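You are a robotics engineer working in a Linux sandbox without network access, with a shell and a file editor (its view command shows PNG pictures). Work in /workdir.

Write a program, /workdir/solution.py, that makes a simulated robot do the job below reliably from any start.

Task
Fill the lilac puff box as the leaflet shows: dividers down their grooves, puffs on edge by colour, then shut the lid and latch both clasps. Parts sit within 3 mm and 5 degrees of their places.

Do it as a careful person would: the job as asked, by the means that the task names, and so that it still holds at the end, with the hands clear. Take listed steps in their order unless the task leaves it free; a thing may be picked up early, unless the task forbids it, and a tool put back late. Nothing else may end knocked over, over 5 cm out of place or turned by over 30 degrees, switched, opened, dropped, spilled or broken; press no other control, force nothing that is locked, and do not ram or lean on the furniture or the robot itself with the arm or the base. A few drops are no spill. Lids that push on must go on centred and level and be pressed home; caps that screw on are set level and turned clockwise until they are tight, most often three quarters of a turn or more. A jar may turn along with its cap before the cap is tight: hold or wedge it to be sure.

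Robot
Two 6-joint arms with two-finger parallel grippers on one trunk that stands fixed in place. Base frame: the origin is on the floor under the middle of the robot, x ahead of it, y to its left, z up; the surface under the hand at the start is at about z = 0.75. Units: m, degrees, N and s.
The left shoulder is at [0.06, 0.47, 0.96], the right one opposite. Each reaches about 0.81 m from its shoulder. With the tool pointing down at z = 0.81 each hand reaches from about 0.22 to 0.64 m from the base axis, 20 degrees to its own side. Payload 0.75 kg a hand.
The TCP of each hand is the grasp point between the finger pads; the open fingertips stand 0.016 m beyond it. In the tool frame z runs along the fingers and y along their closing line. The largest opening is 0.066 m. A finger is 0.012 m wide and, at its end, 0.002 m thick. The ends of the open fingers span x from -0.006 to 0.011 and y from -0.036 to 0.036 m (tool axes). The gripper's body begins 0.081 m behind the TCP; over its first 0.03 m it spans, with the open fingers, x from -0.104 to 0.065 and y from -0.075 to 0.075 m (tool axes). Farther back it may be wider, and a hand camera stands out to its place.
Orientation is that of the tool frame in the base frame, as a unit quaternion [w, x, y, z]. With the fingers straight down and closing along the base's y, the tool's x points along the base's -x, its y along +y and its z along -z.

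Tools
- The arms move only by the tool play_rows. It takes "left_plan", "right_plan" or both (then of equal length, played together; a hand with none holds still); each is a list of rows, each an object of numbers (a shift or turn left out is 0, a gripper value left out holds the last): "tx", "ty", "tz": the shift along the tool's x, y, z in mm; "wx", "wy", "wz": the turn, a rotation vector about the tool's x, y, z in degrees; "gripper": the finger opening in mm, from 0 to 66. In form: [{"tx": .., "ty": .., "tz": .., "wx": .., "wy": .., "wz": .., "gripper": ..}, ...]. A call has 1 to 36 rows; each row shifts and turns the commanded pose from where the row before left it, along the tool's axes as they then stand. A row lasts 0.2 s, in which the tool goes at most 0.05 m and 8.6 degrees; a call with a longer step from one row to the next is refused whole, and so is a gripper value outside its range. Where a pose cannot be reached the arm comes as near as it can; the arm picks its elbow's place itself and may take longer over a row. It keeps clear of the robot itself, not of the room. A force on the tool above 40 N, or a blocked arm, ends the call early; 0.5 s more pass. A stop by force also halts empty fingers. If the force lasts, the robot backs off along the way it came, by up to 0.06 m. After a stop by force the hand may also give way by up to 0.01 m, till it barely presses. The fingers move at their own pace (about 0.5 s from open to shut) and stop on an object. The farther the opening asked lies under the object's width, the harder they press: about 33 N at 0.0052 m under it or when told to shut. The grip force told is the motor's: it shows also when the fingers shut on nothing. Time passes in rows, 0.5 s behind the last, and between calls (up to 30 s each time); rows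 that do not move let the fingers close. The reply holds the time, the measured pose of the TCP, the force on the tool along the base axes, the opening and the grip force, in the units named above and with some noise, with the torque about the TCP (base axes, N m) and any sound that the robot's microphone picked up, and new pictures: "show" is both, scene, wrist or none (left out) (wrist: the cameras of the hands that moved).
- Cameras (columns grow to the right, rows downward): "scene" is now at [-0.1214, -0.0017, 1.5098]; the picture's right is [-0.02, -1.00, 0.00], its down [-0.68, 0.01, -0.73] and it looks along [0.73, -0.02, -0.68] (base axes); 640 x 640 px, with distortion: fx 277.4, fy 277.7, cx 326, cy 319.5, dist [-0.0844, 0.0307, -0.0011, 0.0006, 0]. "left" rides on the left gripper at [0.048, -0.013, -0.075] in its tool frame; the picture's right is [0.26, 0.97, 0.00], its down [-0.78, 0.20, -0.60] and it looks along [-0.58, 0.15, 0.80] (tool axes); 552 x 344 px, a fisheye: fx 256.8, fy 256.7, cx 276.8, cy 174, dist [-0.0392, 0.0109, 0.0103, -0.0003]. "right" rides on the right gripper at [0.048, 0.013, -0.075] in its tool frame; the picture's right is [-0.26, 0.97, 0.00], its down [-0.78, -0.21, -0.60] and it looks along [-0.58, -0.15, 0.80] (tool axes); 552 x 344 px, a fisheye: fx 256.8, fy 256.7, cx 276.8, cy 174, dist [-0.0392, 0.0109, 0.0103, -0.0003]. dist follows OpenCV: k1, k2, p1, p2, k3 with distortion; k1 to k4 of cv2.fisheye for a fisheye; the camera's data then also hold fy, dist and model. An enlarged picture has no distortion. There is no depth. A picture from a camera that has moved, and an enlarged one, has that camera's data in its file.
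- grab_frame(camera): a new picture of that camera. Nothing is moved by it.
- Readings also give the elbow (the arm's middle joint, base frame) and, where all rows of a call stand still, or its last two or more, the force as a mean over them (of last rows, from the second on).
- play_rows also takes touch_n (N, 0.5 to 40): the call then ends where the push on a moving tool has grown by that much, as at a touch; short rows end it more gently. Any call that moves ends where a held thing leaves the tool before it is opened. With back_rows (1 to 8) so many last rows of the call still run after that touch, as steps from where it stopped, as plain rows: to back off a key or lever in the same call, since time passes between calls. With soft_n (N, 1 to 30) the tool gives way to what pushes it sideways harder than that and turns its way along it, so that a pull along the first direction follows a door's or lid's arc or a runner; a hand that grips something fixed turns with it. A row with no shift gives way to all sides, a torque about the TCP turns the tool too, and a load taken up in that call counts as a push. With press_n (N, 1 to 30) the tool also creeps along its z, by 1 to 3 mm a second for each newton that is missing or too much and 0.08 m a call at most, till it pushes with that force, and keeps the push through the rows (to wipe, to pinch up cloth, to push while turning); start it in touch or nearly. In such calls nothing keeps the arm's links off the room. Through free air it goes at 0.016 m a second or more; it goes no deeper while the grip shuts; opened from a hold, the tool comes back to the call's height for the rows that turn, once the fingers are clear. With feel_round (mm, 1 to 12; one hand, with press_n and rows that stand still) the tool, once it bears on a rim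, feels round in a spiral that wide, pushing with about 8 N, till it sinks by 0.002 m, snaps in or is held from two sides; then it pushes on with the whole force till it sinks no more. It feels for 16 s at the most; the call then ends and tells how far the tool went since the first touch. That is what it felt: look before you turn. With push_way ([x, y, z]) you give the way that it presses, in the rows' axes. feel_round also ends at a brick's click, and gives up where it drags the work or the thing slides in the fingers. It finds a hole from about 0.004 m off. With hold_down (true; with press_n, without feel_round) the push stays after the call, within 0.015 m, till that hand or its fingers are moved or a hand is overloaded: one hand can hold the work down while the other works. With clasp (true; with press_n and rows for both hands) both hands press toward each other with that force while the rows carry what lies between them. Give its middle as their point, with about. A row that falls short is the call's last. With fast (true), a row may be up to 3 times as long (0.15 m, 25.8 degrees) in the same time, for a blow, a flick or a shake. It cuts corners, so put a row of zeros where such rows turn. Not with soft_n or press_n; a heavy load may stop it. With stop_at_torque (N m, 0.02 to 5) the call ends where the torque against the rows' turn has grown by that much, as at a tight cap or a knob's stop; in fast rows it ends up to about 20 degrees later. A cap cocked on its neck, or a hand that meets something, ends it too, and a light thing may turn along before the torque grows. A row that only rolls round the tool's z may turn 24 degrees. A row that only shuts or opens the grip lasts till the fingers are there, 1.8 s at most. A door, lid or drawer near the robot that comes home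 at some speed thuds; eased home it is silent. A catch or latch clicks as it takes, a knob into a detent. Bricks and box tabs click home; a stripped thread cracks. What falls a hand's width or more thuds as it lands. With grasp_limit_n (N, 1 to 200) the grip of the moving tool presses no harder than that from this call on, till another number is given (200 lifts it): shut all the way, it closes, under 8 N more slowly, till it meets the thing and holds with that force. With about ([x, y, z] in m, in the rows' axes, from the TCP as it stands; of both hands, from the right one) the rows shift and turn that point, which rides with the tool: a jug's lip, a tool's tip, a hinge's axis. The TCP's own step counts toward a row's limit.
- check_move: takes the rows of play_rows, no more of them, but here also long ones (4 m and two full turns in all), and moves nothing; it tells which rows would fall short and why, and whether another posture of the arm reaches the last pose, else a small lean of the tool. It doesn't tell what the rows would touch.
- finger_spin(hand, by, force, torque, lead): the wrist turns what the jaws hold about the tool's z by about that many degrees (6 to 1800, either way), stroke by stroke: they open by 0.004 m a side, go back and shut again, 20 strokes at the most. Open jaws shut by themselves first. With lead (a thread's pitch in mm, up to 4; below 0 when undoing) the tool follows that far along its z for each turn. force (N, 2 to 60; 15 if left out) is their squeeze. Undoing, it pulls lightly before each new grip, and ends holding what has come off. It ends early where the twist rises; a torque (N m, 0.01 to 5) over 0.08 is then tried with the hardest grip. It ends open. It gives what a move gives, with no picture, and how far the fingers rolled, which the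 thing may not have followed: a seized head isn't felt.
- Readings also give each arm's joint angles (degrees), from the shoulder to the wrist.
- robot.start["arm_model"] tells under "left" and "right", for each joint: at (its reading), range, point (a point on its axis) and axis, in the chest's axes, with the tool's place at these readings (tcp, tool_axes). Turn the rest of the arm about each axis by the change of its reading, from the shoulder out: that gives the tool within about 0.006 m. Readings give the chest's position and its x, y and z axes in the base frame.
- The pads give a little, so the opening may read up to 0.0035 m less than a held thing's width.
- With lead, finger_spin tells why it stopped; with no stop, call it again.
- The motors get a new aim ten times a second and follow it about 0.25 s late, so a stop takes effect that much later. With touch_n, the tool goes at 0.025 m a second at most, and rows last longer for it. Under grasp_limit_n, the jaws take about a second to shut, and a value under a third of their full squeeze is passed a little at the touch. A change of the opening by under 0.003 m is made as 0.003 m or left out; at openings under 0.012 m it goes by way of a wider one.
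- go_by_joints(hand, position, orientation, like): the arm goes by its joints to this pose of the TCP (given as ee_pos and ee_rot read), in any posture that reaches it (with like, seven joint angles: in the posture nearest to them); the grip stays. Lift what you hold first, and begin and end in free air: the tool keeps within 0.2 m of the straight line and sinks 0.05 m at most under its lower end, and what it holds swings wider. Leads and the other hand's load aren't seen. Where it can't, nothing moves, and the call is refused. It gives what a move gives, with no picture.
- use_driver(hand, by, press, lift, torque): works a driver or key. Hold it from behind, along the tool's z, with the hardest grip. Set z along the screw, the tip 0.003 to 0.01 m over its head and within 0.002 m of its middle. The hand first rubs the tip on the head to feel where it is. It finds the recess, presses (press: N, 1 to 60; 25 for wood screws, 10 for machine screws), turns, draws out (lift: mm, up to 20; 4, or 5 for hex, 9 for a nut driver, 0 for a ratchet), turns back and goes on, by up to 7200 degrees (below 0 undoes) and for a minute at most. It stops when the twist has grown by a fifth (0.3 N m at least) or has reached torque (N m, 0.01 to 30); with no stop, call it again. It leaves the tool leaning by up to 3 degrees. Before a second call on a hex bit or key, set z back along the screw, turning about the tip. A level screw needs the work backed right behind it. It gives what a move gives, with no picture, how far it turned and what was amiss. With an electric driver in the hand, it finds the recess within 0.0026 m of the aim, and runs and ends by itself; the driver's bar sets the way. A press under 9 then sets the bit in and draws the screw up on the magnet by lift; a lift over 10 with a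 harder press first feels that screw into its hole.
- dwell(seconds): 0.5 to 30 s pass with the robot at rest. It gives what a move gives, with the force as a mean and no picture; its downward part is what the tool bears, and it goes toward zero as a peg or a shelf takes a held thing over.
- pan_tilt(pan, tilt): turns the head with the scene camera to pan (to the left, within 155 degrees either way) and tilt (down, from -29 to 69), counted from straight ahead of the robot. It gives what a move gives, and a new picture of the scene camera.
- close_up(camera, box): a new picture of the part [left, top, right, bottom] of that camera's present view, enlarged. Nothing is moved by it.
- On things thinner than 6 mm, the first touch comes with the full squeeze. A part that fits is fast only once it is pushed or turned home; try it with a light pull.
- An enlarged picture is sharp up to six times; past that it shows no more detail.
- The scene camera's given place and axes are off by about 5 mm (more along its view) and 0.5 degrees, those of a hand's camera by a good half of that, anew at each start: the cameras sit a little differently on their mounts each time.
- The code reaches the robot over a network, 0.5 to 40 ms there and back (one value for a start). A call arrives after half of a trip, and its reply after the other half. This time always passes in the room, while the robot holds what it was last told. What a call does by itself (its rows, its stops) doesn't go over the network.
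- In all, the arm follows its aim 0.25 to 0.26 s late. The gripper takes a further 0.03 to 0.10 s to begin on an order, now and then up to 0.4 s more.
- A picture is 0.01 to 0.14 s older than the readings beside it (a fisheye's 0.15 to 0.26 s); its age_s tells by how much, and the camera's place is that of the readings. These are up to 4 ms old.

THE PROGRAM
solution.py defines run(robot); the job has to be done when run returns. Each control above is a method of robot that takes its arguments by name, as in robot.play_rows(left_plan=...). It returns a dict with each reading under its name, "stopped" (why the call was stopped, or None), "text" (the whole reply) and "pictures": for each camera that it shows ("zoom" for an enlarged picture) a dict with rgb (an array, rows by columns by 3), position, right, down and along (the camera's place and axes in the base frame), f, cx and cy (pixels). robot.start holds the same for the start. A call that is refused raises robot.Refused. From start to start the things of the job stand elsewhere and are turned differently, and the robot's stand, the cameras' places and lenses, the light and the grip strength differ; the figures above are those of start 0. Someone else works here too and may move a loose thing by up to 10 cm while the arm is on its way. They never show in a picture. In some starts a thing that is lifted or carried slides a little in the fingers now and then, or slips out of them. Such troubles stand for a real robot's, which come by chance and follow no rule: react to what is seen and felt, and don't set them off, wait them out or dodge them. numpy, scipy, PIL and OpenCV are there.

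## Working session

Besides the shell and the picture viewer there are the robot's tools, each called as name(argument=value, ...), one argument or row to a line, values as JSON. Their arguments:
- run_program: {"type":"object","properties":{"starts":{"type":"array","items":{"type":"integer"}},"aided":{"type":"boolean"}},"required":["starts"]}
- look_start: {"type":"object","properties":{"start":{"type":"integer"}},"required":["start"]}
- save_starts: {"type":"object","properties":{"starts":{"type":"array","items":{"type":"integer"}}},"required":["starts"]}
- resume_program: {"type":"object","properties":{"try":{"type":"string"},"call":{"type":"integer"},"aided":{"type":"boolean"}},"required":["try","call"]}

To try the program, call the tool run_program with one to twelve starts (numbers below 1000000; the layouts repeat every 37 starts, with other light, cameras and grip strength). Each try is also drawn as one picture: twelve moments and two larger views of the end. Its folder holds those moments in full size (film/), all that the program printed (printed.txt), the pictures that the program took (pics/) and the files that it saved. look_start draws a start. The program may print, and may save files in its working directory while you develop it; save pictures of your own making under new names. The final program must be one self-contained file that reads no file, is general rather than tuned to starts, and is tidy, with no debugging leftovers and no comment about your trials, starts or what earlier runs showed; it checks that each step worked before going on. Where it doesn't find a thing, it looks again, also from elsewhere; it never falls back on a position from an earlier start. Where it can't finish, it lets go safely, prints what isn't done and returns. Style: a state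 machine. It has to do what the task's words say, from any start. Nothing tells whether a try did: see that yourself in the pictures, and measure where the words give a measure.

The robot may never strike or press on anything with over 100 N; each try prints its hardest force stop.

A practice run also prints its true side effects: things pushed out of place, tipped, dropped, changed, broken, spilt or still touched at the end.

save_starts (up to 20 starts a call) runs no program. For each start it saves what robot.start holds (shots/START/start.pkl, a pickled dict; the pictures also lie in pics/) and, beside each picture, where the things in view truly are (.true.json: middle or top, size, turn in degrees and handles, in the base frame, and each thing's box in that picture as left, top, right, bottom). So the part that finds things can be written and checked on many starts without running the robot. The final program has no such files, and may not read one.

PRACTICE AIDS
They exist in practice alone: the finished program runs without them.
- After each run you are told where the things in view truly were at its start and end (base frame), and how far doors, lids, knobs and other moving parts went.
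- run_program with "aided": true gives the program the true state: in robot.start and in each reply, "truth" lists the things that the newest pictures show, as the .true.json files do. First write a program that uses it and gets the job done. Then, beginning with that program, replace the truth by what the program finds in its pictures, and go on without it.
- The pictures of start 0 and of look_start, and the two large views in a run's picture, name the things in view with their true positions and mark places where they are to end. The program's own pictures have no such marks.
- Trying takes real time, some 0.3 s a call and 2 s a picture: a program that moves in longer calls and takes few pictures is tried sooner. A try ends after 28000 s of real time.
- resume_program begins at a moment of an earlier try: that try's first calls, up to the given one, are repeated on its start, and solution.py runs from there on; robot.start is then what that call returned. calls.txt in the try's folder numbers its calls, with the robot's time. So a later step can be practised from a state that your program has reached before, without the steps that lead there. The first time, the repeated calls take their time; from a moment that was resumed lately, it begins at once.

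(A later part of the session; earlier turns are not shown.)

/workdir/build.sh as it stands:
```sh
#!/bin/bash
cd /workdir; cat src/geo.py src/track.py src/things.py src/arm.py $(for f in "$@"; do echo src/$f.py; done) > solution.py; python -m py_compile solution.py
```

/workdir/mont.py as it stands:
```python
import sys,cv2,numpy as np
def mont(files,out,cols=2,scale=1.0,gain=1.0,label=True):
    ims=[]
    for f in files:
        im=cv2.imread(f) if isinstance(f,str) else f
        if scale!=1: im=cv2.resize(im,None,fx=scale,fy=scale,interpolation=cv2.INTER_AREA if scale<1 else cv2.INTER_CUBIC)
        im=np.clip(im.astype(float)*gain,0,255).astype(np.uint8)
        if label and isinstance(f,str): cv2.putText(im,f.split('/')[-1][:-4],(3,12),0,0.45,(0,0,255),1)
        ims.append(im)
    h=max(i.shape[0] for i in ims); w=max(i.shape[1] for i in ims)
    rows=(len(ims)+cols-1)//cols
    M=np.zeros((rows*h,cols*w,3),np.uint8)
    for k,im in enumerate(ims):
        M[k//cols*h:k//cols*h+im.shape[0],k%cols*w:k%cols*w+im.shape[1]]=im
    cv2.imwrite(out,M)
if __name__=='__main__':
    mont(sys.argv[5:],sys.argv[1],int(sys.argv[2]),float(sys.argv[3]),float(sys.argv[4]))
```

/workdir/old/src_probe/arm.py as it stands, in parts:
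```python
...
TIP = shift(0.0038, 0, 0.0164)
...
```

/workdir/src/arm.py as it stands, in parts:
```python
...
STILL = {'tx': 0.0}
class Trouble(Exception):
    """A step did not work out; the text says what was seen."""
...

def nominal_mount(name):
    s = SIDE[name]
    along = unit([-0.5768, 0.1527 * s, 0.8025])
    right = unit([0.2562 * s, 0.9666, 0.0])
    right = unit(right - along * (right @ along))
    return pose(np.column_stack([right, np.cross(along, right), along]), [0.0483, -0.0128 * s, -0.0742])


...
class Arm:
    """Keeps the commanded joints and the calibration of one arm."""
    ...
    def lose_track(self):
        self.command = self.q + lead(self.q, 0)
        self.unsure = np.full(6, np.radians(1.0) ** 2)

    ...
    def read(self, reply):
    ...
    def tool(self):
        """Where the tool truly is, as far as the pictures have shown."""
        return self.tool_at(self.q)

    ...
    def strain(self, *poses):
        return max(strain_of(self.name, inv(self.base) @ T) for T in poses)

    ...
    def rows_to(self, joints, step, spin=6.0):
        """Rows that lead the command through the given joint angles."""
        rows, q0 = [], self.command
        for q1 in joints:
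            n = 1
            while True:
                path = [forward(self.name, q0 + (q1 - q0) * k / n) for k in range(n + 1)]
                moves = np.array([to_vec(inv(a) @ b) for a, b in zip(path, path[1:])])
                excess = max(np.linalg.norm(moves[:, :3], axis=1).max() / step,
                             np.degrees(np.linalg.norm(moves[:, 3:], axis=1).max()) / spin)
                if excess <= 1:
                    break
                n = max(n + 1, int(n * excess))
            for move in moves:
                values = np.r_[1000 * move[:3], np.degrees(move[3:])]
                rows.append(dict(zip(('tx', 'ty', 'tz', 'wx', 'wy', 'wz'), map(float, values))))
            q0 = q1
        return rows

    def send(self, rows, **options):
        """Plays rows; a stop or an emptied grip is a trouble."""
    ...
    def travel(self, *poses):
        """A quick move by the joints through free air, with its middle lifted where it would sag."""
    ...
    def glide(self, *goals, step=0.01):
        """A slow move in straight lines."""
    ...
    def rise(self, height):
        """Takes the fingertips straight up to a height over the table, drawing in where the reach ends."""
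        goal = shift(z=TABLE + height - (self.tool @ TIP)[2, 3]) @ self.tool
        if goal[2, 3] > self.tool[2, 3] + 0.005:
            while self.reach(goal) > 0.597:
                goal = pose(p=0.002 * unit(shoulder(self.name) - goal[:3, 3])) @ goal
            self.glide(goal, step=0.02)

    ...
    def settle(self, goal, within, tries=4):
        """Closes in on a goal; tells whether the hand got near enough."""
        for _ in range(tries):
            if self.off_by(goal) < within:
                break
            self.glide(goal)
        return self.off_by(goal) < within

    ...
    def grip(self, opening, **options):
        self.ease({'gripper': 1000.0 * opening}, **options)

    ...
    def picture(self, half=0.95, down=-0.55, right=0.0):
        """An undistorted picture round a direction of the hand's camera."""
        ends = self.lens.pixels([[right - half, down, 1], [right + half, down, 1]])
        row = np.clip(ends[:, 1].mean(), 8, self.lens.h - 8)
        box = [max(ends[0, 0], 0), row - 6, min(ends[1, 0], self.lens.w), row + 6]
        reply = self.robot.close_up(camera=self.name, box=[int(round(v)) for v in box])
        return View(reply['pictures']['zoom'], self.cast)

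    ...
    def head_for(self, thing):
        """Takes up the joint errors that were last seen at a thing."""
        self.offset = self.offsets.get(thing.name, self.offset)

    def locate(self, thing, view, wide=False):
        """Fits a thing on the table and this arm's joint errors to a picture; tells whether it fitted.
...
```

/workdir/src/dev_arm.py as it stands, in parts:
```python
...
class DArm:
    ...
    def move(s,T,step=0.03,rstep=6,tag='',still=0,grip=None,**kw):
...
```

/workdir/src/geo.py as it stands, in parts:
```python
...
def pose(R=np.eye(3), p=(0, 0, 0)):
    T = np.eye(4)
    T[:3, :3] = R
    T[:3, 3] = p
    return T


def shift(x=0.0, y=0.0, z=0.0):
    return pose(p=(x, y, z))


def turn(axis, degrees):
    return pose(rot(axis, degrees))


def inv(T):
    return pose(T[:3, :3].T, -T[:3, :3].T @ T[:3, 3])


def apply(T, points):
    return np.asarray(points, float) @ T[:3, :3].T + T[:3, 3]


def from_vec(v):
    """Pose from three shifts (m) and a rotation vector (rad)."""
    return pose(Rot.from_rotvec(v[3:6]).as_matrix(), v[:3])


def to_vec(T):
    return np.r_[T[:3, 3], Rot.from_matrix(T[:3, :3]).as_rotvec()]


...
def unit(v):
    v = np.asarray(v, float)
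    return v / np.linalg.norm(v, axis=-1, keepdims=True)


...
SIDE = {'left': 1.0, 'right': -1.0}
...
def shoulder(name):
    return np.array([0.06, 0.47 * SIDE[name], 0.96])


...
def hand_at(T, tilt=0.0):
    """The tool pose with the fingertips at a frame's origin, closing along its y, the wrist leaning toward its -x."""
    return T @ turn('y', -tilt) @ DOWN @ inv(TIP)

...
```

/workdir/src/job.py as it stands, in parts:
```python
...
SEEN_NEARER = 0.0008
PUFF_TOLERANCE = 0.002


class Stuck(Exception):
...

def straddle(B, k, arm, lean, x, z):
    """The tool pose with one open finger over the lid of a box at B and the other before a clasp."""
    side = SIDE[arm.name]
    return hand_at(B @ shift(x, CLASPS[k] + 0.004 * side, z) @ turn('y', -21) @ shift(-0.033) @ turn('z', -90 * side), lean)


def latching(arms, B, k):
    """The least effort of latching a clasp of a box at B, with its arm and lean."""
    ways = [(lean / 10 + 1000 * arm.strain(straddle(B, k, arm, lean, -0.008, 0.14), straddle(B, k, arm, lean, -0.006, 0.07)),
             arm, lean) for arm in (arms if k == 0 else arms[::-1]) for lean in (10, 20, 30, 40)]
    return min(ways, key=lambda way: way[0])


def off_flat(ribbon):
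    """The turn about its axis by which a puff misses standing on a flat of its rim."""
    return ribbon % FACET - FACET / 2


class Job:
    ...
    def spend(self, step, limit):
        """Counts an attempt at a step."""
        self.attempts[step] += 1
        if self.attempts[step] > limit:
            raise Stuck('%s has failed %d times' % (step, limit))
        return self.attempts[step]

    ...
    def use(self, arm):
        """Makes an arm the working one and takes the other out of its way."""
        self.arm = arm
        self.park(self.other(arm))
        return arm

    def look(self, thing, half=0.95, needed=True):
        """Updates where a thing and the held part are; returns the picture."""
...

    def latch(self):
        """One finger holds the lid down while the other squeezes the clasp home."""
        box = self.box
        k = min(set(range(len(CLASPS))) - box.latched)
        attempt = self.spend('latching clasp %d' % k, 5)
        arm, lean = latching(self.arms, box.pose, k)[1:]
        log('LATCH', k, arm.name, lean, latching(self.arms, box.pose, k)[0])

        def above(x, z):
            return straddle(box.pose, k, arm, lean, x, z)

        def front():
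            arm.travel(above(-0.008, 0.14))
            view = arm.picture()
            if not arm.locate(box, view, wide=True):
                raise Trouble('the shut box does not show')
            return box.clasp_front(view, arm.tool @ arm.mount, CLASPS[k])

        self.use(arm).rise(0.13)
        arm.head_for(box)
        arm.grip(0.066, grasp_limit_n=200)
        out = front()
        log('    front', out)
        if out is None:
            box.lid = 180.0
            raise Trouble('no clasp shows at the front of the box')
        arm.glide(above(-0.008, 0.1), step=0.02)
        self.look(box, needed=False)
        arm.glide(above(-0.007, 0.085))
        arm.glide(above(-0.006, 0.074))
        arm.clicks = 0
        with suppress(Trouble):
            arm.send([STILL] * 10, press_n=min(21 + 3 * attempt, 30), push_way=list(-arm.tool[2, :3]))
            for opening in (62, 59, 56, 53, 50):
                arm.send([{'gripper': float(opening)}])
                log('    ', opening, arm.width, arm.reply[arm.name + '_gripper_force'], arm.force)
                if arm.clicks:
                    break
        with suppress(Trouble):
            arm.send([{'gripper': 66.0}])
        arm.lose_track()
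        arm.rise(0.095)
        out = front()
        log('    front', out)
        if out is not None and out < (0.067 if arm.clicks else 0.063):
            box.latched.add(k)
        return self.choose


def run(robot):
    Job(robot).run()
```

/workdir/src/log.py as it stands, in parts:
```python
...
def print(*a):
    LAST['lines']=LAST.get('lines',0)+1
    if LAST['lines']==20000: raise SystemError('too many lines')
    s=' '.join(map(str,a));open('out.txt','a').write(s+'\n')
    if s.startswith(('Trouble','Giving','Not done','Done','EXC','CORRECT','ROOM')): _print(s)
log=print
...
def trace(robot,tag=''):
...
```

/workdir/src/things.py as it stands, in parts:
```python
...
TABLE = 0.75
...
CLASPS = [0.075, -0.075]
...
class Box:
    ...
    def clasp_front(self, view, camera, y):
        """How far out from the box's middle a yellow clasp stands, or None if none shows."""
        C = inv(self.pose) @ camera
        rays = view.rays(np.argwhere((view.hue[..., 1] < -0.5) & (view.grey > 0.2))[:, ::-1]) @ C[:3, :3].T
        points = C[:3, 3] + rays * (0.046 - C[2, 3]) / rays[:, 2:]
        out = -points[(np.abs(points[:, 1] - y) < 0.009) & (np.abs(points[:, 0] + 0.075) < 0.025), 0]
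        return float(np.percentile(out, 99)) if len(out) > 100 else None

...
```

```bash
cd /workdir && cp -r src old/src_030b && python - <<'EOF'
import re
s=open('src/job.py').read()
a=s.index('def straddle(');b=s.index('def off_flat(')
s=s[:a]+'''def straddle(B, k, arm, lean, x, z):
    """The tool pose with one fingertip at x and z before a clasp of a box at B, and the other over its lid."""
    side = SIDE[arm.name]
    return hand_at(B @ shift(x, CLASPS[k] + 0.003 * side, z) @ turn('y', -18) @ shift(STRADDLE / 2) @ turn('z', -90 * side), lean)


def latching(arms, B, k):
    """The least effort of latching a clasp of a box at B, with its arm and lean."""
    ways = [(lean / 10 + 1000 * arm.strain(straddle(B, k, arm, lean, -0.069, 0.116), straddle(B, k, arm, lean, -0.065, 0.047)),
             arm, lean) for arm in (arms if k == 0 else arms[::-1]) for lean in (10, 20, 30, 40)]
    return min(ways, key=lambda way: way[0])


'''+s[b:]
s=s.replace("PUFF_TOLERANCE = 0.002\n","PUFF_TOLERANCE = 0.002\nSTRADDLE = 0.062\n")
a=s.index('    def latch(self):');b=s.index('def run(robot):')
s=s[:a]+'''    def latch(self):
        """The near fingertip swings the clasp in and stays above its lip, where a squeeze can't jam."""
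        box = self.box
        k = min(set(range(len(CLASPS))) - box.latched)
        attempt = self.spend('latching clasp %d' % k, 5)
        arm, lean = latching(self.arms, box.pose, k)[1:]
        log('LATCH', k, arm.name, lean, latching(self.arms, box.pose, k)[0])

        def at(x, z):
            return straddle(box.pose, k, arm, lean, x, z)

        def front():
            arm.travel(at(-0.069, 0.116))
            view = arm.picture()
            if not arm.locate(box, view, wide=True):
                raise Trouble('the shut box does not show')
            return box.clasp_front(view, arm.tool @ arm.mount, CLASPS[k])

        self.use(arm).rise(0.13)
        arm.head_for(box)
        arm.grip(STRADDLE, grasp_limit_n=200)
        out = front()
        log('    front', out)
        if out is None:
            box.lid = 180.0
            raise Trouble('no clasp shows at the front of the box')
        arm.glide(at(-0.067, 0.076), step=0.02)
        self.look(box, needed=False)
        arm.settle(at(-0.067, 0.076), 0.0015, 2)
        arm.glide(at(-0.066, 0.064), at(-0.061, 0.054), step=0.003)
        clicked = self.squeeze_clasp(arm, min(21 + 3 * attempt, 30))
        arm.grip(0.066)
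        arm.rise(0.095)
        out = front()
        log('    front', out)
        if out is not None and out < (0.067 if clicked else 0.0635):
            box.latched.add(k)
        return self.choose

    def squeeze_clasp(self, arm, press):
        """Holds the lid down with the far finger and squeezes until the clasp clicks; tells whether it did."""
        way = unit(unit((shoulder(arm.name) - arm.tool[:3, 3]) * [1, 1, 0]) * 0.25 + self.box.pose[:3, 0] * 0.1 - [0, 0, 1])
        tips = apply(arm.tool @ TIP, [(0, s * STRADDLE / 2, 0) for s in (-1, 1)])
        pivot = pose(self.box.pose[:3, :3], tips[tips[:, 2].argmax()])
        roll = row_of(inv(arm.tool) @ pivot @ turn('y', -1.1) @ inv(pivot) @ arm.tool)
        opening, arm.clicks = STRADDLE, 0
        with suppress(Trouble):
            arm.send([STILL] * 10, press_n=press, push_way=list(way @ arm.tool[:3, :3]))
            while not arm.clicks and opening > max(arm.width - 0.011, 0.044):
                opening -= 0.003
                arm.send([dict(roll, gripper=1000 * opening), STILL])
        with suppress(Trouble):
            arm.send([{'gripper': 1000 * min(arm.width + 0.001, 0.066)}])
            height = arm.tool[2, 3]
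            for _ in range(5):
                arm.send([row_of(pose(p=-0.003 * way @ arm.tool[:3, :3]))] * 4)
                if arm.tool[2, 3] > height + 0.003:
                    break
        arm.lose_track()
        return arm.clicks > 0


'''+s[b:]
open('src/job.py','w').write(s)
s=open('src/arm.py').read()
s=s.replace('''            for move in moves:
                values = np.r_[1000 * move[:3], np.degrees(move[3:])]
                rows.append(dict(zip(('tx', 'ty', 'tz', 'wx', 'wy', 'wz'), map(float, values))))
''','''            rows += [row_of(from_vec(move)) for move in moves]
''')
s=s.replace('''def nominal_mount(name):''','''def row_of(move):
    values = np.r_[1000 * move[:3, 3], np.degrees(to_vec(move)[3:])]
    return dict(zip(('tx', 'ty', 'tz', 'wx', 'wy', 'wz'), map(float, values)))


def nominal_mount(name):''')
open('src/arm.py','w').write(s)
s=open('src/log.py').read()
s=s.replace('''def run(robot):
    R=''','''def tips(arm,tag=''):
    T=inv(LAST['things'][0].pose)@arm.tool;w=arm.width/2
    t=apply(T,[(0.0038,w,0.0164),(0.0038,-w,0.0164)]);t=t[np.argsort(t[:,0])]
    print('   ',tag,'near',(t[0]*1000).round(1),'far',(t[1]*1000).round(1),'al %.1f'%np.degrees(np.arctan2(t[1,2]-t[0,2],t[1,0]-t[0,0])),'w %.1f'%(arm.width*1000),arm.reply[arm.name+'_gripper_force'],'F',(LAST['things'][0].pose[:3,:3].T@arm.force).round(1))
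_send=Arm.send
def _sendlog(a,rows,**k):
    try: _send(a,rows,**k)
    finally:
        if LAST.get('state')=='latch' and (a.tool@TIP)[2,3]<TABLE+0.09: tips(a,str(rows[0].get('gripper','P' if 'press_n' in k else ''))[:4])
        if globals().get('TRACE') and LAST.get('state') in('latch','shut_lid'): trace(a.robot)
Arm.send=_sendlog
def run(robot):
    R=''')
open('src/log.py','w').write(s)
EOF
sed -n 94p runs/030_start35/states.txt | cut -c1-60; (echo "TRACE=True"; echo -n "RESUME="; sed -n 94p runs/030_start35/states.txt) > src/r1.py; ./build.sh job log r1
```

```text
(600, 'shut_lid', {'box': ('obj', 'Box', {'pose': ('nd', [[0
```

resume_program(
  try="030_start35",
  call=600,
  aided=true,
)

```text
start 35: the program ran to its end; ended at 929 s after 119 calls; force stops 0; side effects: none; picture: runs/033_start35/film.png
truly, at the start (base frame, m): lilac puff box middle [0.411, -0.036, 0.779], turned -89.0 degrees; divider middle [0.441, 0.333, 0.785], turned -127.0 degrees; divider middle [0.418, 0.303, 0.785], turned -127.0 degrees; divider middle [0.395, 0.272, 0.785], turned -127.0 degrees; divider middle [0.373, 0.242, 0.785], turned -127.0 degrees; divider middle [0.35, 0.212, 0.785], turned -127.0 degrees; brown cushion puff middle [0.344, -0.244, 0.785], turned 3.0 degrees; brown cushion puff middle [0.431, -0.396, 0.785], turned 3.0 degrees; purple cushion puff middle [0.268, -0.351, 0.785], turned 3.0 degrees; purple cushion puff middle [0.426, -0.292, 0.785], turned 3.0 degrees; pink cushion puff middle [0.351, -0.4, 0.785], turned 3.0 degrees; pink cushion puff middle [0.264, -0.247, 0.785], turned 3.0 degrees; yellow cushion puff middle [0.346, -0.296, 0.785], turned 3.0 degrees; yellow cushion puff middle [0.428, -0.344, 0.785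], turned 3.0 degrees; green cushion puff middle [0.266, -0.299, 0.785], turned 3.0 degrees; green cushion puff middle [0.348, -0.348, 0.785], turned 3.0 degrees
truly, at the end (base frame, m): lilac puff box middle [0.432, -0.045, 0.779], turned -92.0 degrees; divider middle [0.437, 0.042, 0.781], turned -91.0 degrees; divider middle [0.435, -0.001, 0.781], turned -91.0 degrees; divider middle [0.434, -0.045, 0.781], turned -92.0 degrees; divider middle [0.433, -0.088, 0.781], turned -92.0 degrees; divider middle [0.432, -0.133, 0.781], turned -92.0 degrees; brown cushion puff middle [0.433, 0.056, 0.781], turned -2.0 degrees; brown cushion puff middle [0.433, 0.074, 0.781], turned -2.0 degrees; purple cushion puff middle [0.432, 0.03, 0.781], turned -2.0 degrees; purple cushion puff middle [0.433, 0.012, 0.781], turned -1.0 degrees; pink cushion puff middle [0.433, -0.033, 0.781], turned -2.0 degrees; pink cushion puff middle [0.433, -0.014, 0.781], turned -2.0 degrees; yellow cushion puff middle [0.433, -0.059, 0.781], turned -2.0 degrees; yellow cushion puff middle [0.432, -0.076, 0.781], turned -2.0 degrees; green cushion puff middle [0.43, -0.103, 0.781], turned -2.0 degrees; green cushion puff middle [0.431, -0.119, 0.781], turned -2.0 degrees
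Done: the box is filled, shut and latched.
Done score: n 15 worst P0 4.4 P2 4.2 P1 3.9 yaw 1
```

```bash
cd /workdir && cut -c1-170 runs/033_start35/out.txt
```

```text
STATE shut_lid call 603 t 828 goal 11
TRACE shut_lid box [407. -36. 779.] 2.0 tilt 0 div 0.3 puffs -1 -1 -1 -0 1 0 2 1 -0 0 mean 0.3
LID left (58, -70, -80) 0.4444444444444444
TRACE  box [407. -36. 779.] 2.0 tilt 0 div 0.3 puffs -1 -1 -1 -0 1 0 2 1 -0 0 mean 0.3
TRACE  box [407. -36. 779.] 2.0 tilt 0 div 0.3 puffs -1 -1 -1 -0 1 0 2 1 -0 0 mean 0.3
TRACE  box [407. -36. 779.] 2.0 tilt 0 div 0.3 puffs -1 -1 -1 -0 1 0 2 1 -0 0 mean 0.3
TRACE  box [407. -36. 779.] 2.0 tilt 0 div 0.3 puffs -1 -1 -1 -0 1 0 2 1 -0 0 mean 0.3
  0 l box ok  s 0.44 n 56 moved [-0.2  3.9 -0.3] tip [ 26.7  90.5 121.6] [ 0.9 -4.   0.1]
TRACE  box [407. -36. 779.] 2.0 tilt 0 div 0.3 puffs -1 -1 -1 -0 1 0 2 1 -0 0 mean 0.3
  1 l box ok  s 0.58 n 75 moved [ 0.4 -3.3 -0.1] tip [119.9 162.7  61.2] [-35.1 -50.7 -63.5]
TRACE  box [407. -36. 779.] 2.0 tilt 0 div 0.3 puffs -1 -1 -1 -0 1 0 2 1 -0 0 mean 0.3
TRACE  box [406. -39. 779.] 0.7 tilt 0 div 1.3 puffs -1 -1 -0 1 2 2 3 3 1 2 mean 1.1
TRACE  box [408. -41. 779.] -0.3 tilt 0 div 0.7 puffs -2 -1 -0 -0 2 1 3 2 0 2 mean 0.7
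TRACE  box [409. -41. 779.] -0.7 tilt 0 div 1.3 puffs -0 -0 0 0 2 2 3 2 1 2 mean 1.1
TRACE  box [411. -42. 779.] -1.3 tilt 0 div 0.5 puffs -2 -1 -1 -0 1 1 2 2 0 2 mean 0.3
TRACE  box [411. -42. 779.] -1.3 tilt 0 div 0.5 puffs -2 -0 -1 -0 1 1 2 2 0 2 mean 0.4
TRACE  box [411. -42. 779.] -1.6 tilt 0 div 0.7 puffs -2 -1 -1 -1 1 1 2 2 0 2 mean 0.3
TRACE  box [411. -42. 779.] -1.6 tilt 0 div 0.7 puffs -2 -1 -1 -1 1 1 2 2 0 2 mean 0.3
  heard thud
TRACE  box [411. -42. 779.] -1.6 tilt 0 div 0.7 puffs -2 -1 -1 -1 1 1 2 2 0 2 mean 0.3
TRACE  box [411. -42. 779.] -1.6 tilt 0 div 0.7 puffs -2 -1 -1 -1 1 1 2 2 0 2 mean 0.3
TRACE  box [411. -42. 779.] -1.6 tilt 0 div 0.7 puffs -2 -1 -1 -1 1 1 2 2 0 2 mean 0.3
TRACE  box [411. -42. 779.] -1.6 tilt 0 div 0.7 puffs -2 -1 -1 -1 1 1 2 2 0 2 mean 0.3
STATE latch call 640 t 865 goal 11
TRACE latch box [411. -42. 779.] -1.6 tilt 0 div 0.7 puffs -2 -1 -1 -1 1 1 2 2 0 2 mean 0.3
LATCH 0 left 10 1.0
TRACE  box [411. -42. 779.] -1.6 tilt 0 div 0.7 puffs -2 -1 -1 -1 1 1 2 2 0 2 mean 0.3
TRACE  box [411. -42. 779.] -1.6 tilt 0 div 0.7 puffs -2 -1 -1 -1 1 1 2 2 0 2 mean 0.3
  2 l box ok {'wide': True} s 0.71 n 122 moved [  4.6 -14.9  -2.7] tip [-49.5  87.7 131.4] [  5.9 -22.4 -87.8]
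    front 0.07375627090816467
     near [-66.2  77.9  76.2] far [-7.3 77.9 95.5] al 18.1 w 61.9 0.0 F [-6.   7.8  1.1]
TRACE  box [411. -42. 779.] -1.6 tilt 0 div 0.7 puffs -2 -1 -1 -1 1 1 2 2 0 2 mean 0.3
  3 l box ok  s 0.77 n 124 moved [-0.8  2.  -0.1] tip [-36.8  77.3  84.7] [  6.6 -21.6 -90.5]
     near [-61.8  76.3  54.9] far [-3.  76.  74.4] al 18.3 w 61.9 0.4 F [-7.6  8.7  3. ]
TRACE  box [411. -42. 779.] -1.6 tilt 0 div 0.7 puffs -1 -1 -0 0 1 2 2 2 0 2 mean 0.7
    P near [-51.9  68.8  51.6] far [ 6.6 69.1 74. ] al 20.9 w 62.6 3.0 F [-4.5  3.5 18.2]
TRACE  box [419. -50. 779.] -2.5 tilt 0 div 0.1 puffs -2 -2 -1 -1 1 0 1 1 -1 0 mean -0.3
    59.0 near [-50.4  68.1  50.9] far [ 7.4 68.8 74.1] al 21.8 w 62.3 10.5 F [-6.1  5.9 26. ]
TRACE  box [419. -50. 779.] -2.6 tilt 0 div 0.5 puffs -2 -2 -1 -1 2 0 3 1 -0 1 mean 0.2
    55.9 near [-50.2  67.8  50.5] far [ 5.5 68.1 74.1] al 22.9 w 60.5 13.6 F [-3.5  2.9 28.2]
TRACE  box [419. -50. 779.] -2.6 tilt 0 div 0.5 puffs -2 -1 -1 0 2 1 3 1 1 1 mean 0.6
    52.9 near [-47.6  66.9  50.1] far [ 5.3 67.4 73.9] al 24.2 w 58.0 15.5 F [-5.9  4.5 26. ]
TRACE  box [419. -50. 779.] -2.9 tilt 0 div 0.7 puffs -2 -1 -1 0 1 1 3 2 1 2 mean 0.6
  heard click
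    49.9 near [-45.7  65.6  49.9] far [ 4.3 66.3 73.7] al 25.5 w 55.4 16.7 F [-3.1  2.3 26.2]
TRACE  box [421. -51. 779.] -2.5 tilt 0 div 0.1 puffs -2 -1 -1 -1 1 0 2 0 -1 0 mean -0.3
    56.4 near [-44.6  65.4  49.4] far [ 7.4 66.5 74.2] al 25.5 w 57.6 4.3 F [-2.1  1.7 23.7]
TRACE  box [422. -52. 779.] -3.6 tilt 0 div 0.3 puffs -5 -4 -4 -3 -1 -1 1 -0 -1 0 mean -1.8
     near [-45.   66.2  49.9] far [ 6.8 66.7 74.3] al 25.2 w 57.2 4.5 F [-1.4  0.3 11.4]
TRACE  box [422. -52. 779.] -3.6 tilt 0 div 0.3 puffs -5 -4 -4 -3 -1 -1 1 -0 -1 0 mean -1.8
     near [-46.7  69.2  50.9] far [ 5.1 69.1 74.4] al 24.4 w 56.9 2.6 F [-0.3  1.2  5.8]
TRACE  box [422. -52. 779.] -3.3 tilt 0 div 0.1 puffs -5 -4 -3 -2 -1 -1 1 -0 -2 0 mean -1.8
     near [-49.2  72.4  51.9] far [ 2.7 72.2 74.3] al 23.3 w 56.5 1.3 F [-0.4  0.3  0.3]
TRACE  box [422. -51. 779.] -3.3 tilt 0 div 0.1 puffs -5 -4 -3 -2 -1 -1 1 -0 -2 0 mean -1.7
     near [-51.6  76.1  52.9] far [ 0.4 76.  74.2] al 22.2 w 56.2 0.1 F [-1.8  1.4 -2.8]
TRACE  box [422. -51. 779.] -3.3 tilt 0 div 0.1 puffs -5 -4 -3 -2 -1 -1 1 -0 -2 0 mean -1.7
     near [-51.6  75.6  60.2] far [ 0.6 75.5 81.1] al 21.8 w 56.2 0.1 F [-0.2  0.3 -6.1]
TRACE  box [422. -51. 779.] -3.3 tilt 0 div 0.1 puffs -5 -4 -3 -2 -1 -1 1 -0 -2 0 mean -1.7
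     near [-56.1  75.2  59.2] far [ 5.1 75.2 83.6] al 21.7 w 65.9 0.0 F [-0.7  0.6 -5. ]
TRACE  box [422. -51. 779.] -3.3 tilt 0 div 0.1 puffs -5 -4 -3 -2 -1 -1 1 -0 -2 0 mean -1.7
TRACE  box [422. -51. 779.] -3.3 tilt 0 div 0.1 puffs -5 -4 -3 -2 -1 -1 1 -0 -2 0 mean -1.7
TRACE  box [422. -51. 779.] -3.3 tilt 0 div 0.1 puffs -5 -4 -3 -2 -1 -1 1 -0 -2 0 mean -1.7
  4 l box ok {'wide': True} s 0.76 n 127 moved [ 12.  -10.3  -1.9] tip [-54.8  85.2 127.6] [  6.6 -22.1 -89.3]
    front 0.062413493667264494
STATE latch call 680 t 895 goal 11
TRACE latch box [422. -51. 779.] -3.3 tilt 0 div 0.1 puffs -5 -4 -3 -2 -1 -1 1 -0 -2 0 mean -1.7
LATCH 1 right 10 1.0
TRACE  box [422. -51. 779.] -3.3 tilt 0 div 0.1 puffs -5 -4 -3 -2 -1 -1 1 -0 -2 0 mean -1.7
TRACE  box [422. -51. 779.] -3.3 tilt 0 div 0.1 puffs -5 -4 -3 -2 -1 -1 1 -0 -2 0 mean -1.7
TRACE  box [422. -51. 779.] -3.3 tilt 0 div 0.1 puffs -5 -4 -3 -2 -1 -1 1 -0 -2 0 mean -1.7
  5 r box ok {'wide': True} s 0.66 n 110 moved [-2.5  8.  -0.5] tip [-39.  -85.6 127.9] [ -6.1 -21.7  91. ]
    front 0.07547457679216989
     near [-66.9 -79.   74.9] far [ -7.6 -79.3  94.1] al 17.9 w 62.3 0.0 F [0.9 0.2 3. ]
TRACE  box [422. -51. 779.] -3.3 tilt 0 div 0.1 puffs -5 -4 -3 -2 -1 -1 1 -0 -2 0 mean -1.7
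  6 r box ok  s 0.77 n 118 moved [-1.  -5.   0.1] tip [-37.8 -77.9  84.3] [ -6.9 -20.7  90.6]
     near [-61.9 -77.7  55.6] far [ -2.4 -77.7  75.1] al 18.1 w 62.6 0.8 F [-6.4 -6.9  4.6]
TRACE  box [422. -51. 779.] -3.3 tilt 0 div 0.1 puffs -5 -4 -3 -2 -1 -1 1 -0 -1 0 mean -1.6
    P near [-51.2 -70.8  52.3] far [  7.7 -71.1  74.6] al 20.7 w 63.0 3.0 F [-6.5 -5.1 20.8]
TRACE  box [430. -45. 779.] -2.0 tilt 0 div 0.7 puffs -4 -4 -3 -2 -0 -0 1 -0 -1 0 mean -1.2
    59.0 near [-48.7 -70.   51.8] far [  8.7 -70.7  74.9] al 22.0 w 61.9 8.9 F [-7.8 -4.7 28.8]
TRACE  box [431. -45. 779.] -2.0 tilt 0 div 0.1 puffs -5 -4 -4 -2 -1 -1 0 -0 -1 -1 mean -1.8
  heard click
    55.9 near [-46.6 -69.6  51.7] far [  8.8 -70.5  75.1] al 22.9 w 60.1 13.9 F [-5.5 -4.4 28.6]
TRACE  box [431. -45. 779.] -2.0 tilt 0 div 0.7 puffs -4 -4 -3 -2 -0 -1 1 -0 -1 0 mean -1.3
    61.1 near [-46.2 -69.3  50.3] far [ 11.8 -70.5  74.9] al 22.9 w 63.0 6.1 F [-4.3 -3.2 26.5]
TRACE  box [432. -45. 779.] -1.6 tilt 0 div 0.1 puffs -4 -4 -3 -3 -1 -1 0 -1 -3 -1 mean -2.1
     near [-46.5 -70.1  50.8] far [ 11.3 -70.6  74.8] al 22.5 w 62.6 5.8 F [-0.   0.1 10. ]
TRACE  box [432. -45. 779.] -1.6 tilt 0 div 0.1 puffs -4 -4 -3 -3 -1 -1 0 -1 -3 -1 mean -2.1
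     near [-48.  -72.3  52.1] far [  9.5 -72.4  75. ] al 21.7 w 61.9 3.0 F [1.8 2.5 4. ]
TRACE  box [432. -45. 779.] -1.6 tilt 0 div 0.1 puffs -4 -4 -3 -3 -1 -1 0 -1 -3 -1 mean -2.1
     near [-52.5 -76.4  53.5] far [  4.9 -76.5  74.8] al 20.3 w 61.2 1.0 F [ 0.7 -0.6 -1.6]
TRACE  box [432. -45. 779.] -1.6 tilt 0 div 0.1 puffs -4 -4 -4 -3 -2 -1 0 -1 -3 -1 mean -2.3
     near [-57.4 -78.   57.6] far [ -0.  -78.1  77.6] al 19.3 w 60.8 0.1 F [-0.8 -0.2 -4.8]
TRACE  box [432. -45. 779.] -1.6 tilt 0 div 0.1 puffs -4 -4 -4 -3 -2 -1 -1 -1 -3 -1 mean -2.4
     near [-58.9 -77.6  58.5] far [  3.3 -77.5  80.3] al 19.3 w 65.9 0.1 F [-0.4 -0.9 -4.9]
TRACE  box [432. -45. 779.] -1.6 tilt 0 div 0.1 puffs -4 -4 -4 -3 -2 -1 -1 -1 -3 -1 mean -2.4
TRACE  box [432. -45. 779.] -1.6 tilt 0 div 0.1 puffs -4 -4 -4 -3 -2 -1 -1 -1 -3 -1 mean -2.4
TRACE  box [432. -45. 779.] -1.6 tilt 0 div 0.1 puffs -4 -4 -4 -3 -2 -1 -1 -1 -3 -1 mean -2.4
  7 r box ok {'wide': True} s 0.73 n 120 moved [10.6  8.8  1.9] tip [-55.  -82.7 124.4] [ -6.8 -21.8  88.9]
    front 0.06240218347688298
STATE finish call 716 t 925 goal 11
TRACE finish box [432. -45. 779.] -1.6 tilt 0 div 0.1 puffs -4 -4 -4 -3 -2 -1 -1 -1 -3 -1 mean -2.4
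Done: the box is filled, shut and latched.
TRUE mean of dividers [0.1  0.08 0.  ]
TRUE D0 [ 0.5 -0.9  0. ] 1 0
TRUE D1 [-0.3  0.   0. ] 1 0
TRUE D2 [-0.1  0.   0. ] -0 0
TRUE D3 [0. 1. 0.] -0 0
TRUE D4 [0.3 0.  0. ] -0 0
TRUE P0 [-4.4  0.2  0. ] -0 90
TRUE P1 [-3.9 -0.2  0. ] -0 90
TRUE P2 [-4.2  0.1  0. ] -0 90
TRUE P3 [-2.7 -0.2  0. ] 1 90
TRUE P4 [-2.   0.2  0. ] -0 90
TRUE P5 [-1.5 -1.2  0. ] -0 90
TRUE P6 [-0.7 -0.8  0. ] -0 90
TRUE P7 [-1.3 -0.2  0. ] -0 90
TRUE P8 [-2.5 -0.9  0. ] -0 90
TRUE P9 [-1.1  0.8  0. ] -0 90
Done score: n 15 worst P0 4.4 P2 4.2 P1 3.9 yaw 1
END t 929 box [437.4 -38.3 750. ] [ 0.   0.  -1.2]
```

```bash
cd /workdir && python - <<'EOF'
s=open('src/log.py').read()
s=s.replace('''        if globals().get('TRACE') and LAST.get('state') in('latch','shut_lid'): trace(a.robot)''','''        if LAST.get('state')=='latch' and (a.tool@TIP)[2,3]<TABLE+0.075:
            open('press.txt','a').write(repr((a.name,rows,{x:(list(map(float,y)) if x=='push_way' else y) for x,y in k.items()},a.q.tolist(),a.force.tolist(),a.reply[a.name+'_ft_torque']))+'\\n')
            if globals().get('TRACE'): trace(a.robot)''')
open('src/log.py','w').write(s)
s=open('src/job.py').read()
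s=s.replace('''            arm.send([{'gripper': 1000 * min(arm.width + 0.001, 0.066)}])
''','''            arm.send([STILL] * 5)
            arm.send([STILL] * 3, grasp_limit_n=8)
            arm.send([STILL] * 3, grasp_limit_n=2)
''')
s=s.replace("        arm.grip(0.066)\n","        arm.grip(0.066, grasp_limit_n=200)\n")
open('src/job.py','w').write(s)
EOF
./build.sh job log r1
```

```text
(no output)
```

resume_program(
  try="030_start35",
  call=600,
  aided=true,
)

```text
start 35: the program ran to its end; ended at 933 s after 96 calls; force stops 0; side effects: none; picture: runs/034_start35/film.png
truly, at the start (base frame, m): lilac puff box middle [0.411, -0.036, 0.779], turned -89.0 degrees; divider middle [0.441, 0.333, 0.785], turned -127.0 degrees; divider middle [0.418, 0.303, 0.785], turned -127.0 degrees; divider middle [0.395, 0.272, 0.785], turned -127.0 degrees; divider middle [0.373, 0.242, 0.785], turned -127.0 degrees; divider middle [0.35, 0.212, 0.785], turned -127.0 degrees; brown cushion puff middle [0.344, -0.244, 0.785], turned 3.0 degrees; brown cushion puff middle [0.431, -0.396, 0.785], turned 3.0 degrees; purple cushion puff middle [0.268, -0.351, 0.785], turned 3.0 degrees; purple cushion puff middle [0.426, -0.292, 0.785], turned 3.0 degrees; pink cushion puff middle [0.351, -0.4, 0.785], turned 3.0 degrees; pink cushion puff middle [0.264, -0.247, 0.785], turned 3.0 degrees; yellow cushion puff middle [0.346, -0.296, 0.785], turned 3.0 degrees; yellow cushion puff middle [0.428, -0.344, 0.785], turned 3.0 degrees; green cushion puff middle [0.266, -0.299, 0.785], turned 3.0 degrees; green cushion puff middle [0.348, -0.348, 0.785], turned 3.0 degrees
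truly, at the end (base frame, m): lilac puff box middle [0.429, -0.048, 0.779], turned -91.0 degrees; divider middle [0.434, 0.039, 0.781], turned -91.0 degrees; divider middle [0.433, -0.005, 0.781], turned -91.0 degrees; divider middle [0.432, -0.048, 0.781], turned -91.0 degrees; divider middle [0.431, -0.091, 0.781], turned -91.0 degrees; divider middle [0.429, -0.136, 0.781], turned -92.0 degrees; brown cushion puff middle [0.433, 0.053, 0.781], turned -2.0 degrees; brown cushion puff middle [0.433, 0.071, 0.781], turned -2.0 degrees; purple cushion puff middle [0.432, 0.027, 0.781], turned -1.0 degrees; purple cushion puff middle [0.432, 0.009, 0.781], turned -1.0 degrees; pink cushion puff middle [0.432, -0.036, 0.781], turned -1.0 degrees; pink cushion puff middle [0.433, -0.018, 0.781], turned -1.0 degrees; yellow cushion puff middle [0.433, -0.062, 0.781], turned -2.0 degrees; yellow cushion puff middle [0.432, -0.079, 0.781], turned -2.0 degrees; green cushion puff middle [0.429, -0.106, 0.781], turned -2.0 degrees; green cushion puff middle [0.43, -0.122, 0.781], turned -1.0 degrees
Done: the box is filled, shut and latched.
Done score: n 15 worst P6 2.1 P0 1.6 P7 1.5 yaw 1
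```

```bash
cd /workdir && grep -v TRUE runs/034_start35/out.txt | cut -c1-170 | sed 's/TRACE  box/      /; s/tilt 0 //'
```

```text
STATE shut_lid call 603 t 828 goal 11
TRACE shut_lid box [407. -36. 779.] 2.0 div 0.3 puffs -1 -1 -1 -0 1 0 2 1 -0 0 mean 0.3
LID left (58, -70, -80) 0.4444444444444444
  0 l box ok  s 0.79 n 96 moved [ 0.9 -5.7 -0.3] tip [ 26.4 100.3 121.9] [ 1.1 -4.1 -0. ]
  1 l box ok  s 0.54 n 68 moved [-0.5  1.2 -0.1] tip [121.9 158.6  61.8] [-35.2 -50.8 -63.2]
  heard thud
STATE latch call 623 t 864 goal 11
TRACE latch box [410. -46. 779.] -2.0 div 0.3 puffs -1 -1 -1 -0 1 1 2 1 -0 0 mean 0.3
LATCH 0 left 10 1.0
  2 l box ok {'wide': True} s 0.72 n 121 moved [  3.8 -12.7  -3.6] tip [-49.7  86.5 129.8] [  6.6 -22.  -86.8]
    front 0.07368415775543448
     near [-67.6  77.   76.2] far [-8.7 77.  95.3] al 17.9 w 61.9 0.0 F [-6.2  7.8  1.1]
  3 l box ok  s 0.78 n 123 moved [-0.6  0.8 -0. ] tip [-38.2  77.   84.4] [  6.3 -21.5 -90.5]
     near [-61.9  77.1  55.3] far [-3.1 76.9 74.5] al 18.1 w 61.9 0.3 F [-6.1  6.5  2.6]
       [410. -46. 779.] -2.2 div 0.5 puffs -2 -1 -1 -0 1 0 2 1 0 1 mean 0.2
    P near [-51.8  69.2  51.2] far [ 6.7 69.2 73.6] al 20.9 w 62.6 2.5 F [-4.1  3.2 17.9]
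       [417. -54. 779.] -3.5 div 0.9 puffs -1 -1 -1 0 2 1 3 2 0 1 mean 0.7
    59.0 near [-50.6  68.2  50.6] far [ 7.2 68.8 73.8] al 21.8 w 62.3 10.6 F [-5.2  3.3 27.1]
       [418. -54. 779.] -3.3 div 0.3 puffs -2 -1 -0 -0 1 1 3 2 0 1 mean 0.5
    55.9 near [-50.   68.3  50.5] far [ 5.7 68.3 74.1] al 22.9 w 60.5 13.8 F [-3.9  2.9 27.1]
       [418. -55. 779.] -3.6 div 0.9 puffs -2 -1 -1 -1 1 1 3 2 0 1 mean 0.4
  heard click
    52.9 near [-47.7  67.4  50. ] far [ 4.8 67.8 73.8] al 24.4 w 57.6 16.6 F [-4.7  3.1 27.8]
       [418. -55. 779.] -3.6 div 0.9 puffs -2 -1 -1 0 2 1 3 2 1 1 mean 0.6
     near [-47.2  67.1  49.9] far [ 5.3 67.6 73.6] al 24.3 w 57.6 16.3 F [-4.9  3.4 27.1]
       [419. -55. 779.] -3.5 div 0.1 puffs -2 -1 -2 -1 1 0 2 1 -1 0 mean -0.2
     near [-47.8  67.2  50. ] far [ 5.  67.5 74. ] al 24.5 w 58.0 7.6 F [-5.9  5.9 23. ]
       [419. -55. 779.] -3.3 div 0.3 puffs -2 -1 -0 -0 1 0 2 1 -1 0 mean -0.0
     near [-47.7  67.   49.7] far [ 5.4 67.4 73.8] al 24.4 w 58.3 4.5 F [-3.8  3.4 22.8]
       [419. -55. 779.] -3.3 div 0.3 puffs -2 -1 -0 -0 1 1 2 2 -1 1 mean 0.3
     near [-48.   67.5  50.2] far [ 5.2 67.5 73.9] al 24.0 w 58.3 4.0 F [-3.2  3.4 12.7]
       [419. -55. 779.] -3.3 div 0.3 puffs -1 -1 -0 -0 1 1 3 2 -1 1 mean 0.5
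     near [-49.9  70.   51.9] far [ 3.1 69.9 74.4] al 23.0 w 57.6 2.3 F [-2.9  2.7  6.4]
       [419. -55. 779.] -3.3 div 0.3 puffs -2 -1 -0 -0 1 1 2 1 -1 1 mean 0.2
     near [-49.5  73.5  54.1] far [ 0.2 73.4 74.2] al 22.0 w 53.6 1.6 F [-1.5  0.2  2.4]
       [418. -55. 779.] -3.5 div 0.9 puffs -1 -1 -1 0 2 1 3 2 0 1 mean 0.7
     near [-51.7  77.6  55. ] far [-1.9 77.3 74.1] al 21.1 w 53.3 0.8 F [-1.6  2.7 -2.2]
       [418. -55. 779.] -3.5 div 0.9 puffs -1 -1 -1 0 2 1 3 2 0 1 mean 0.7
     near [-57.2  77.9  53.1] far [ 4.3 77.2 76.8] al 21.1 w 65.9 0.1 F [-1.5  2.7 -2.9]
       [418. -55. 779.] -3.5 div 0.9 puffs -1 -1 -1 0 2 1 3 2 0 1 mean 0.7
  4 l box ok {'wide': True} s 0.72 n 125 moved [ 9.1 -9.8 -1.1] tip [-49.7  86.3 127.3] [  6.7 -22.2 -89.3]
    front 0.06231676587733767
STATE latch call 658 t 895 goal 11
TRACE latch box [418. -55. 779.] -3.5 div 0.9 puffs -1 -1 -1 0 2 1 3 2 0 1 mean 0.7
LATCH 1 right 10 1.0
  5 r box ok {'wide': True} s 0.54 n 98 moved [ 6.1 14.7  0.5] tip [-43.1 -88.3 127.9] [ -6.8 -23.5  90.7]
    front 0.07767084761260325
     near [-66.9 -78.8  76. ] far [ -8.3 -78.7  95.2] al 18.2 w 61.6 0.1 F [-4.5 -6.   1.6]
  6 r box ok  s 0.63 n 105 moved [-2.3 -8.1  1.1] tip [-36.3 -75.7  83.7] [ -8.1 -20.8  90.6]
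     near [-65.5 -78.4  76.2] far [ -7.  -78.6  95.3] al 18.1 w 61.6 0.0 F [ 4.5  7.6 -3.2]
     near [-60.3 -77.   55.4] far [ -1.6 -76.9  74.2] al 17.8 w 61.6 0.4 F [-6.9 -6.4  4.6]
       [421. -54. 779.] -2.4 div 0.7 puffs -1 -0 -0 1 2 1 2 1 0 1 mean 0.7
    P near [-51.7 -70.5  52.7] far [  7.  -70.8  74.4] al 20.3 w 62.6 2.9 F [-5.8 -4.1 21.2]
       [429. -48. 779.] -1.4 div 0.3 puffs -2 -2 -1 -1 1 1 2 1 -1 1 mean -0.0
    59.0 near [-50.8 -69.7  51.9] far [  7.2 -70.1  74.7] al 21.5 w 62.3 9.4 F [-4.3 -3.6 28.9]
       [429. -48. 779.] -1.3 div 0.5 puffs -2 -0 -1 -0 1 1 2 2 -1 1 mean 0.2
  heard click
    55.9 near [-48.9 -69.4  51.5] far [  7.  -69.7  74.8] al 22.7 w 60.5 15.2 F [-5.2 -3.  26.8]
       [429. -48. 779.] -1.6 div 0.7 puffs -1 -1 -1 -1 1 1 2 2 0 1 mean 0.3
     near [-48.8 -69.2  51.5] far [  7.  -69.4  74.9] al 22.7 w 60.5 14.8 F [-5.9 -3.4 25.6]
       [430. -48. 779.] -1.3 div -0.1 puffs -2 -1 -1 -0 0 1 1 1 -1 -0 mean -0.3
     near [-48.8 -69.2  51.4] far [  7.3 -69.5  75. ] al 22.8 w 60.8 7.0 F [-5.1 -4.6 23.6]
       [430. -48. 779.] -1.3 div -0.1 puffs -2 -1 -1 -0 1 1 2 1 -1 1 mean -0.0
     near [-48.8 -69.2  51.3] far [  7.2 -69.4  74.9] al 22.8 w 60.8 4.2 F [-5.  -4.8 23. ]
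       [430. -48. 779.] -1.3 div 0.1 puffs -2 -1 -1 -0 1 1 2 1 -1 1 mean -0.0
     near [-49.  -69.6  51.7] far [  7.2 -69.6  74.8] al 22.4 w 60.8 3.9 F [-0.8 -0.   9.2]
       [430. -48. 779.] -1.2 div 0.3 puffs -2 -1 -1 -0 1 1 2 1 -1 0 mean 0.0
     near [-50.8 -72.1  53.1] far [  5.6 -71.9  75. ] al 21.3 w 60.5 1.9 F [0.1 0.  3.1]
       [430. -48. 779.] -1.3 div -0.1 puffs -2 -1 -1 -0 1 1 2 1 -1 1 mean -0.0
     near [-50.6 -76.2  56.2] far [  0.5 -76.   74.9] al 20.1 w 54.4 0.3 F [ 1.6  1.  -1.1]
       [429. -48. 779.] -1.6 div 0.7 puffs -1 -1 -1 -1 1 1 2 2 -1 1 mean 0.2
     near [-51.8 -76.9  59.8] far [ -0.5 -76.9  77.9] al 19.4 w 54.4 0.0 F [ 0.8 -0.6 -5.3]
       [429. -48. 779.] -1.6 div 0.7 puffs -1 -1 -1 -1 1 1 2 2 -1 1 mean 0.2
     near [-57.5 -76.6  58.6] far [  4.6 -76.6  80.5] al 19.4 w 65.9 0.0 F [ 0.9  0.5 -5.2]
       [429. -48. 779.] -1.6 div 0.7 puffs -1 -1 -1 -1 1 1 2 2 -1 1 mean 0.2
  7 r box ok {'wide': True} s 0.58 n 103 moved [17.6  8.   2.4] tip [-58.7 -80.5 125.2] [ -7.2 -23.1  88.9]
    front 0.06527095015276141
STATE finish call 693 t 929 goal 11
TRACE finish box [429. -48. 779.] -1.6 div 0.7 puffs -1 -1 -1 -1 1 1 2 2 -1 1 mean 0.2
Done: the box is filled, shut and latched.
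Done score: n 15 worst P6 2.1 P0 1.6 P7 1.5 yaw 1
END t 933 box [448.4 -39.  750. ] [0.  0.  1.3]
```

```bash
cd /workdir && python mont.py v/m.png 3 1 1 runs/034_start35/d00[2-7].jpg
```

```text
(no output)
```

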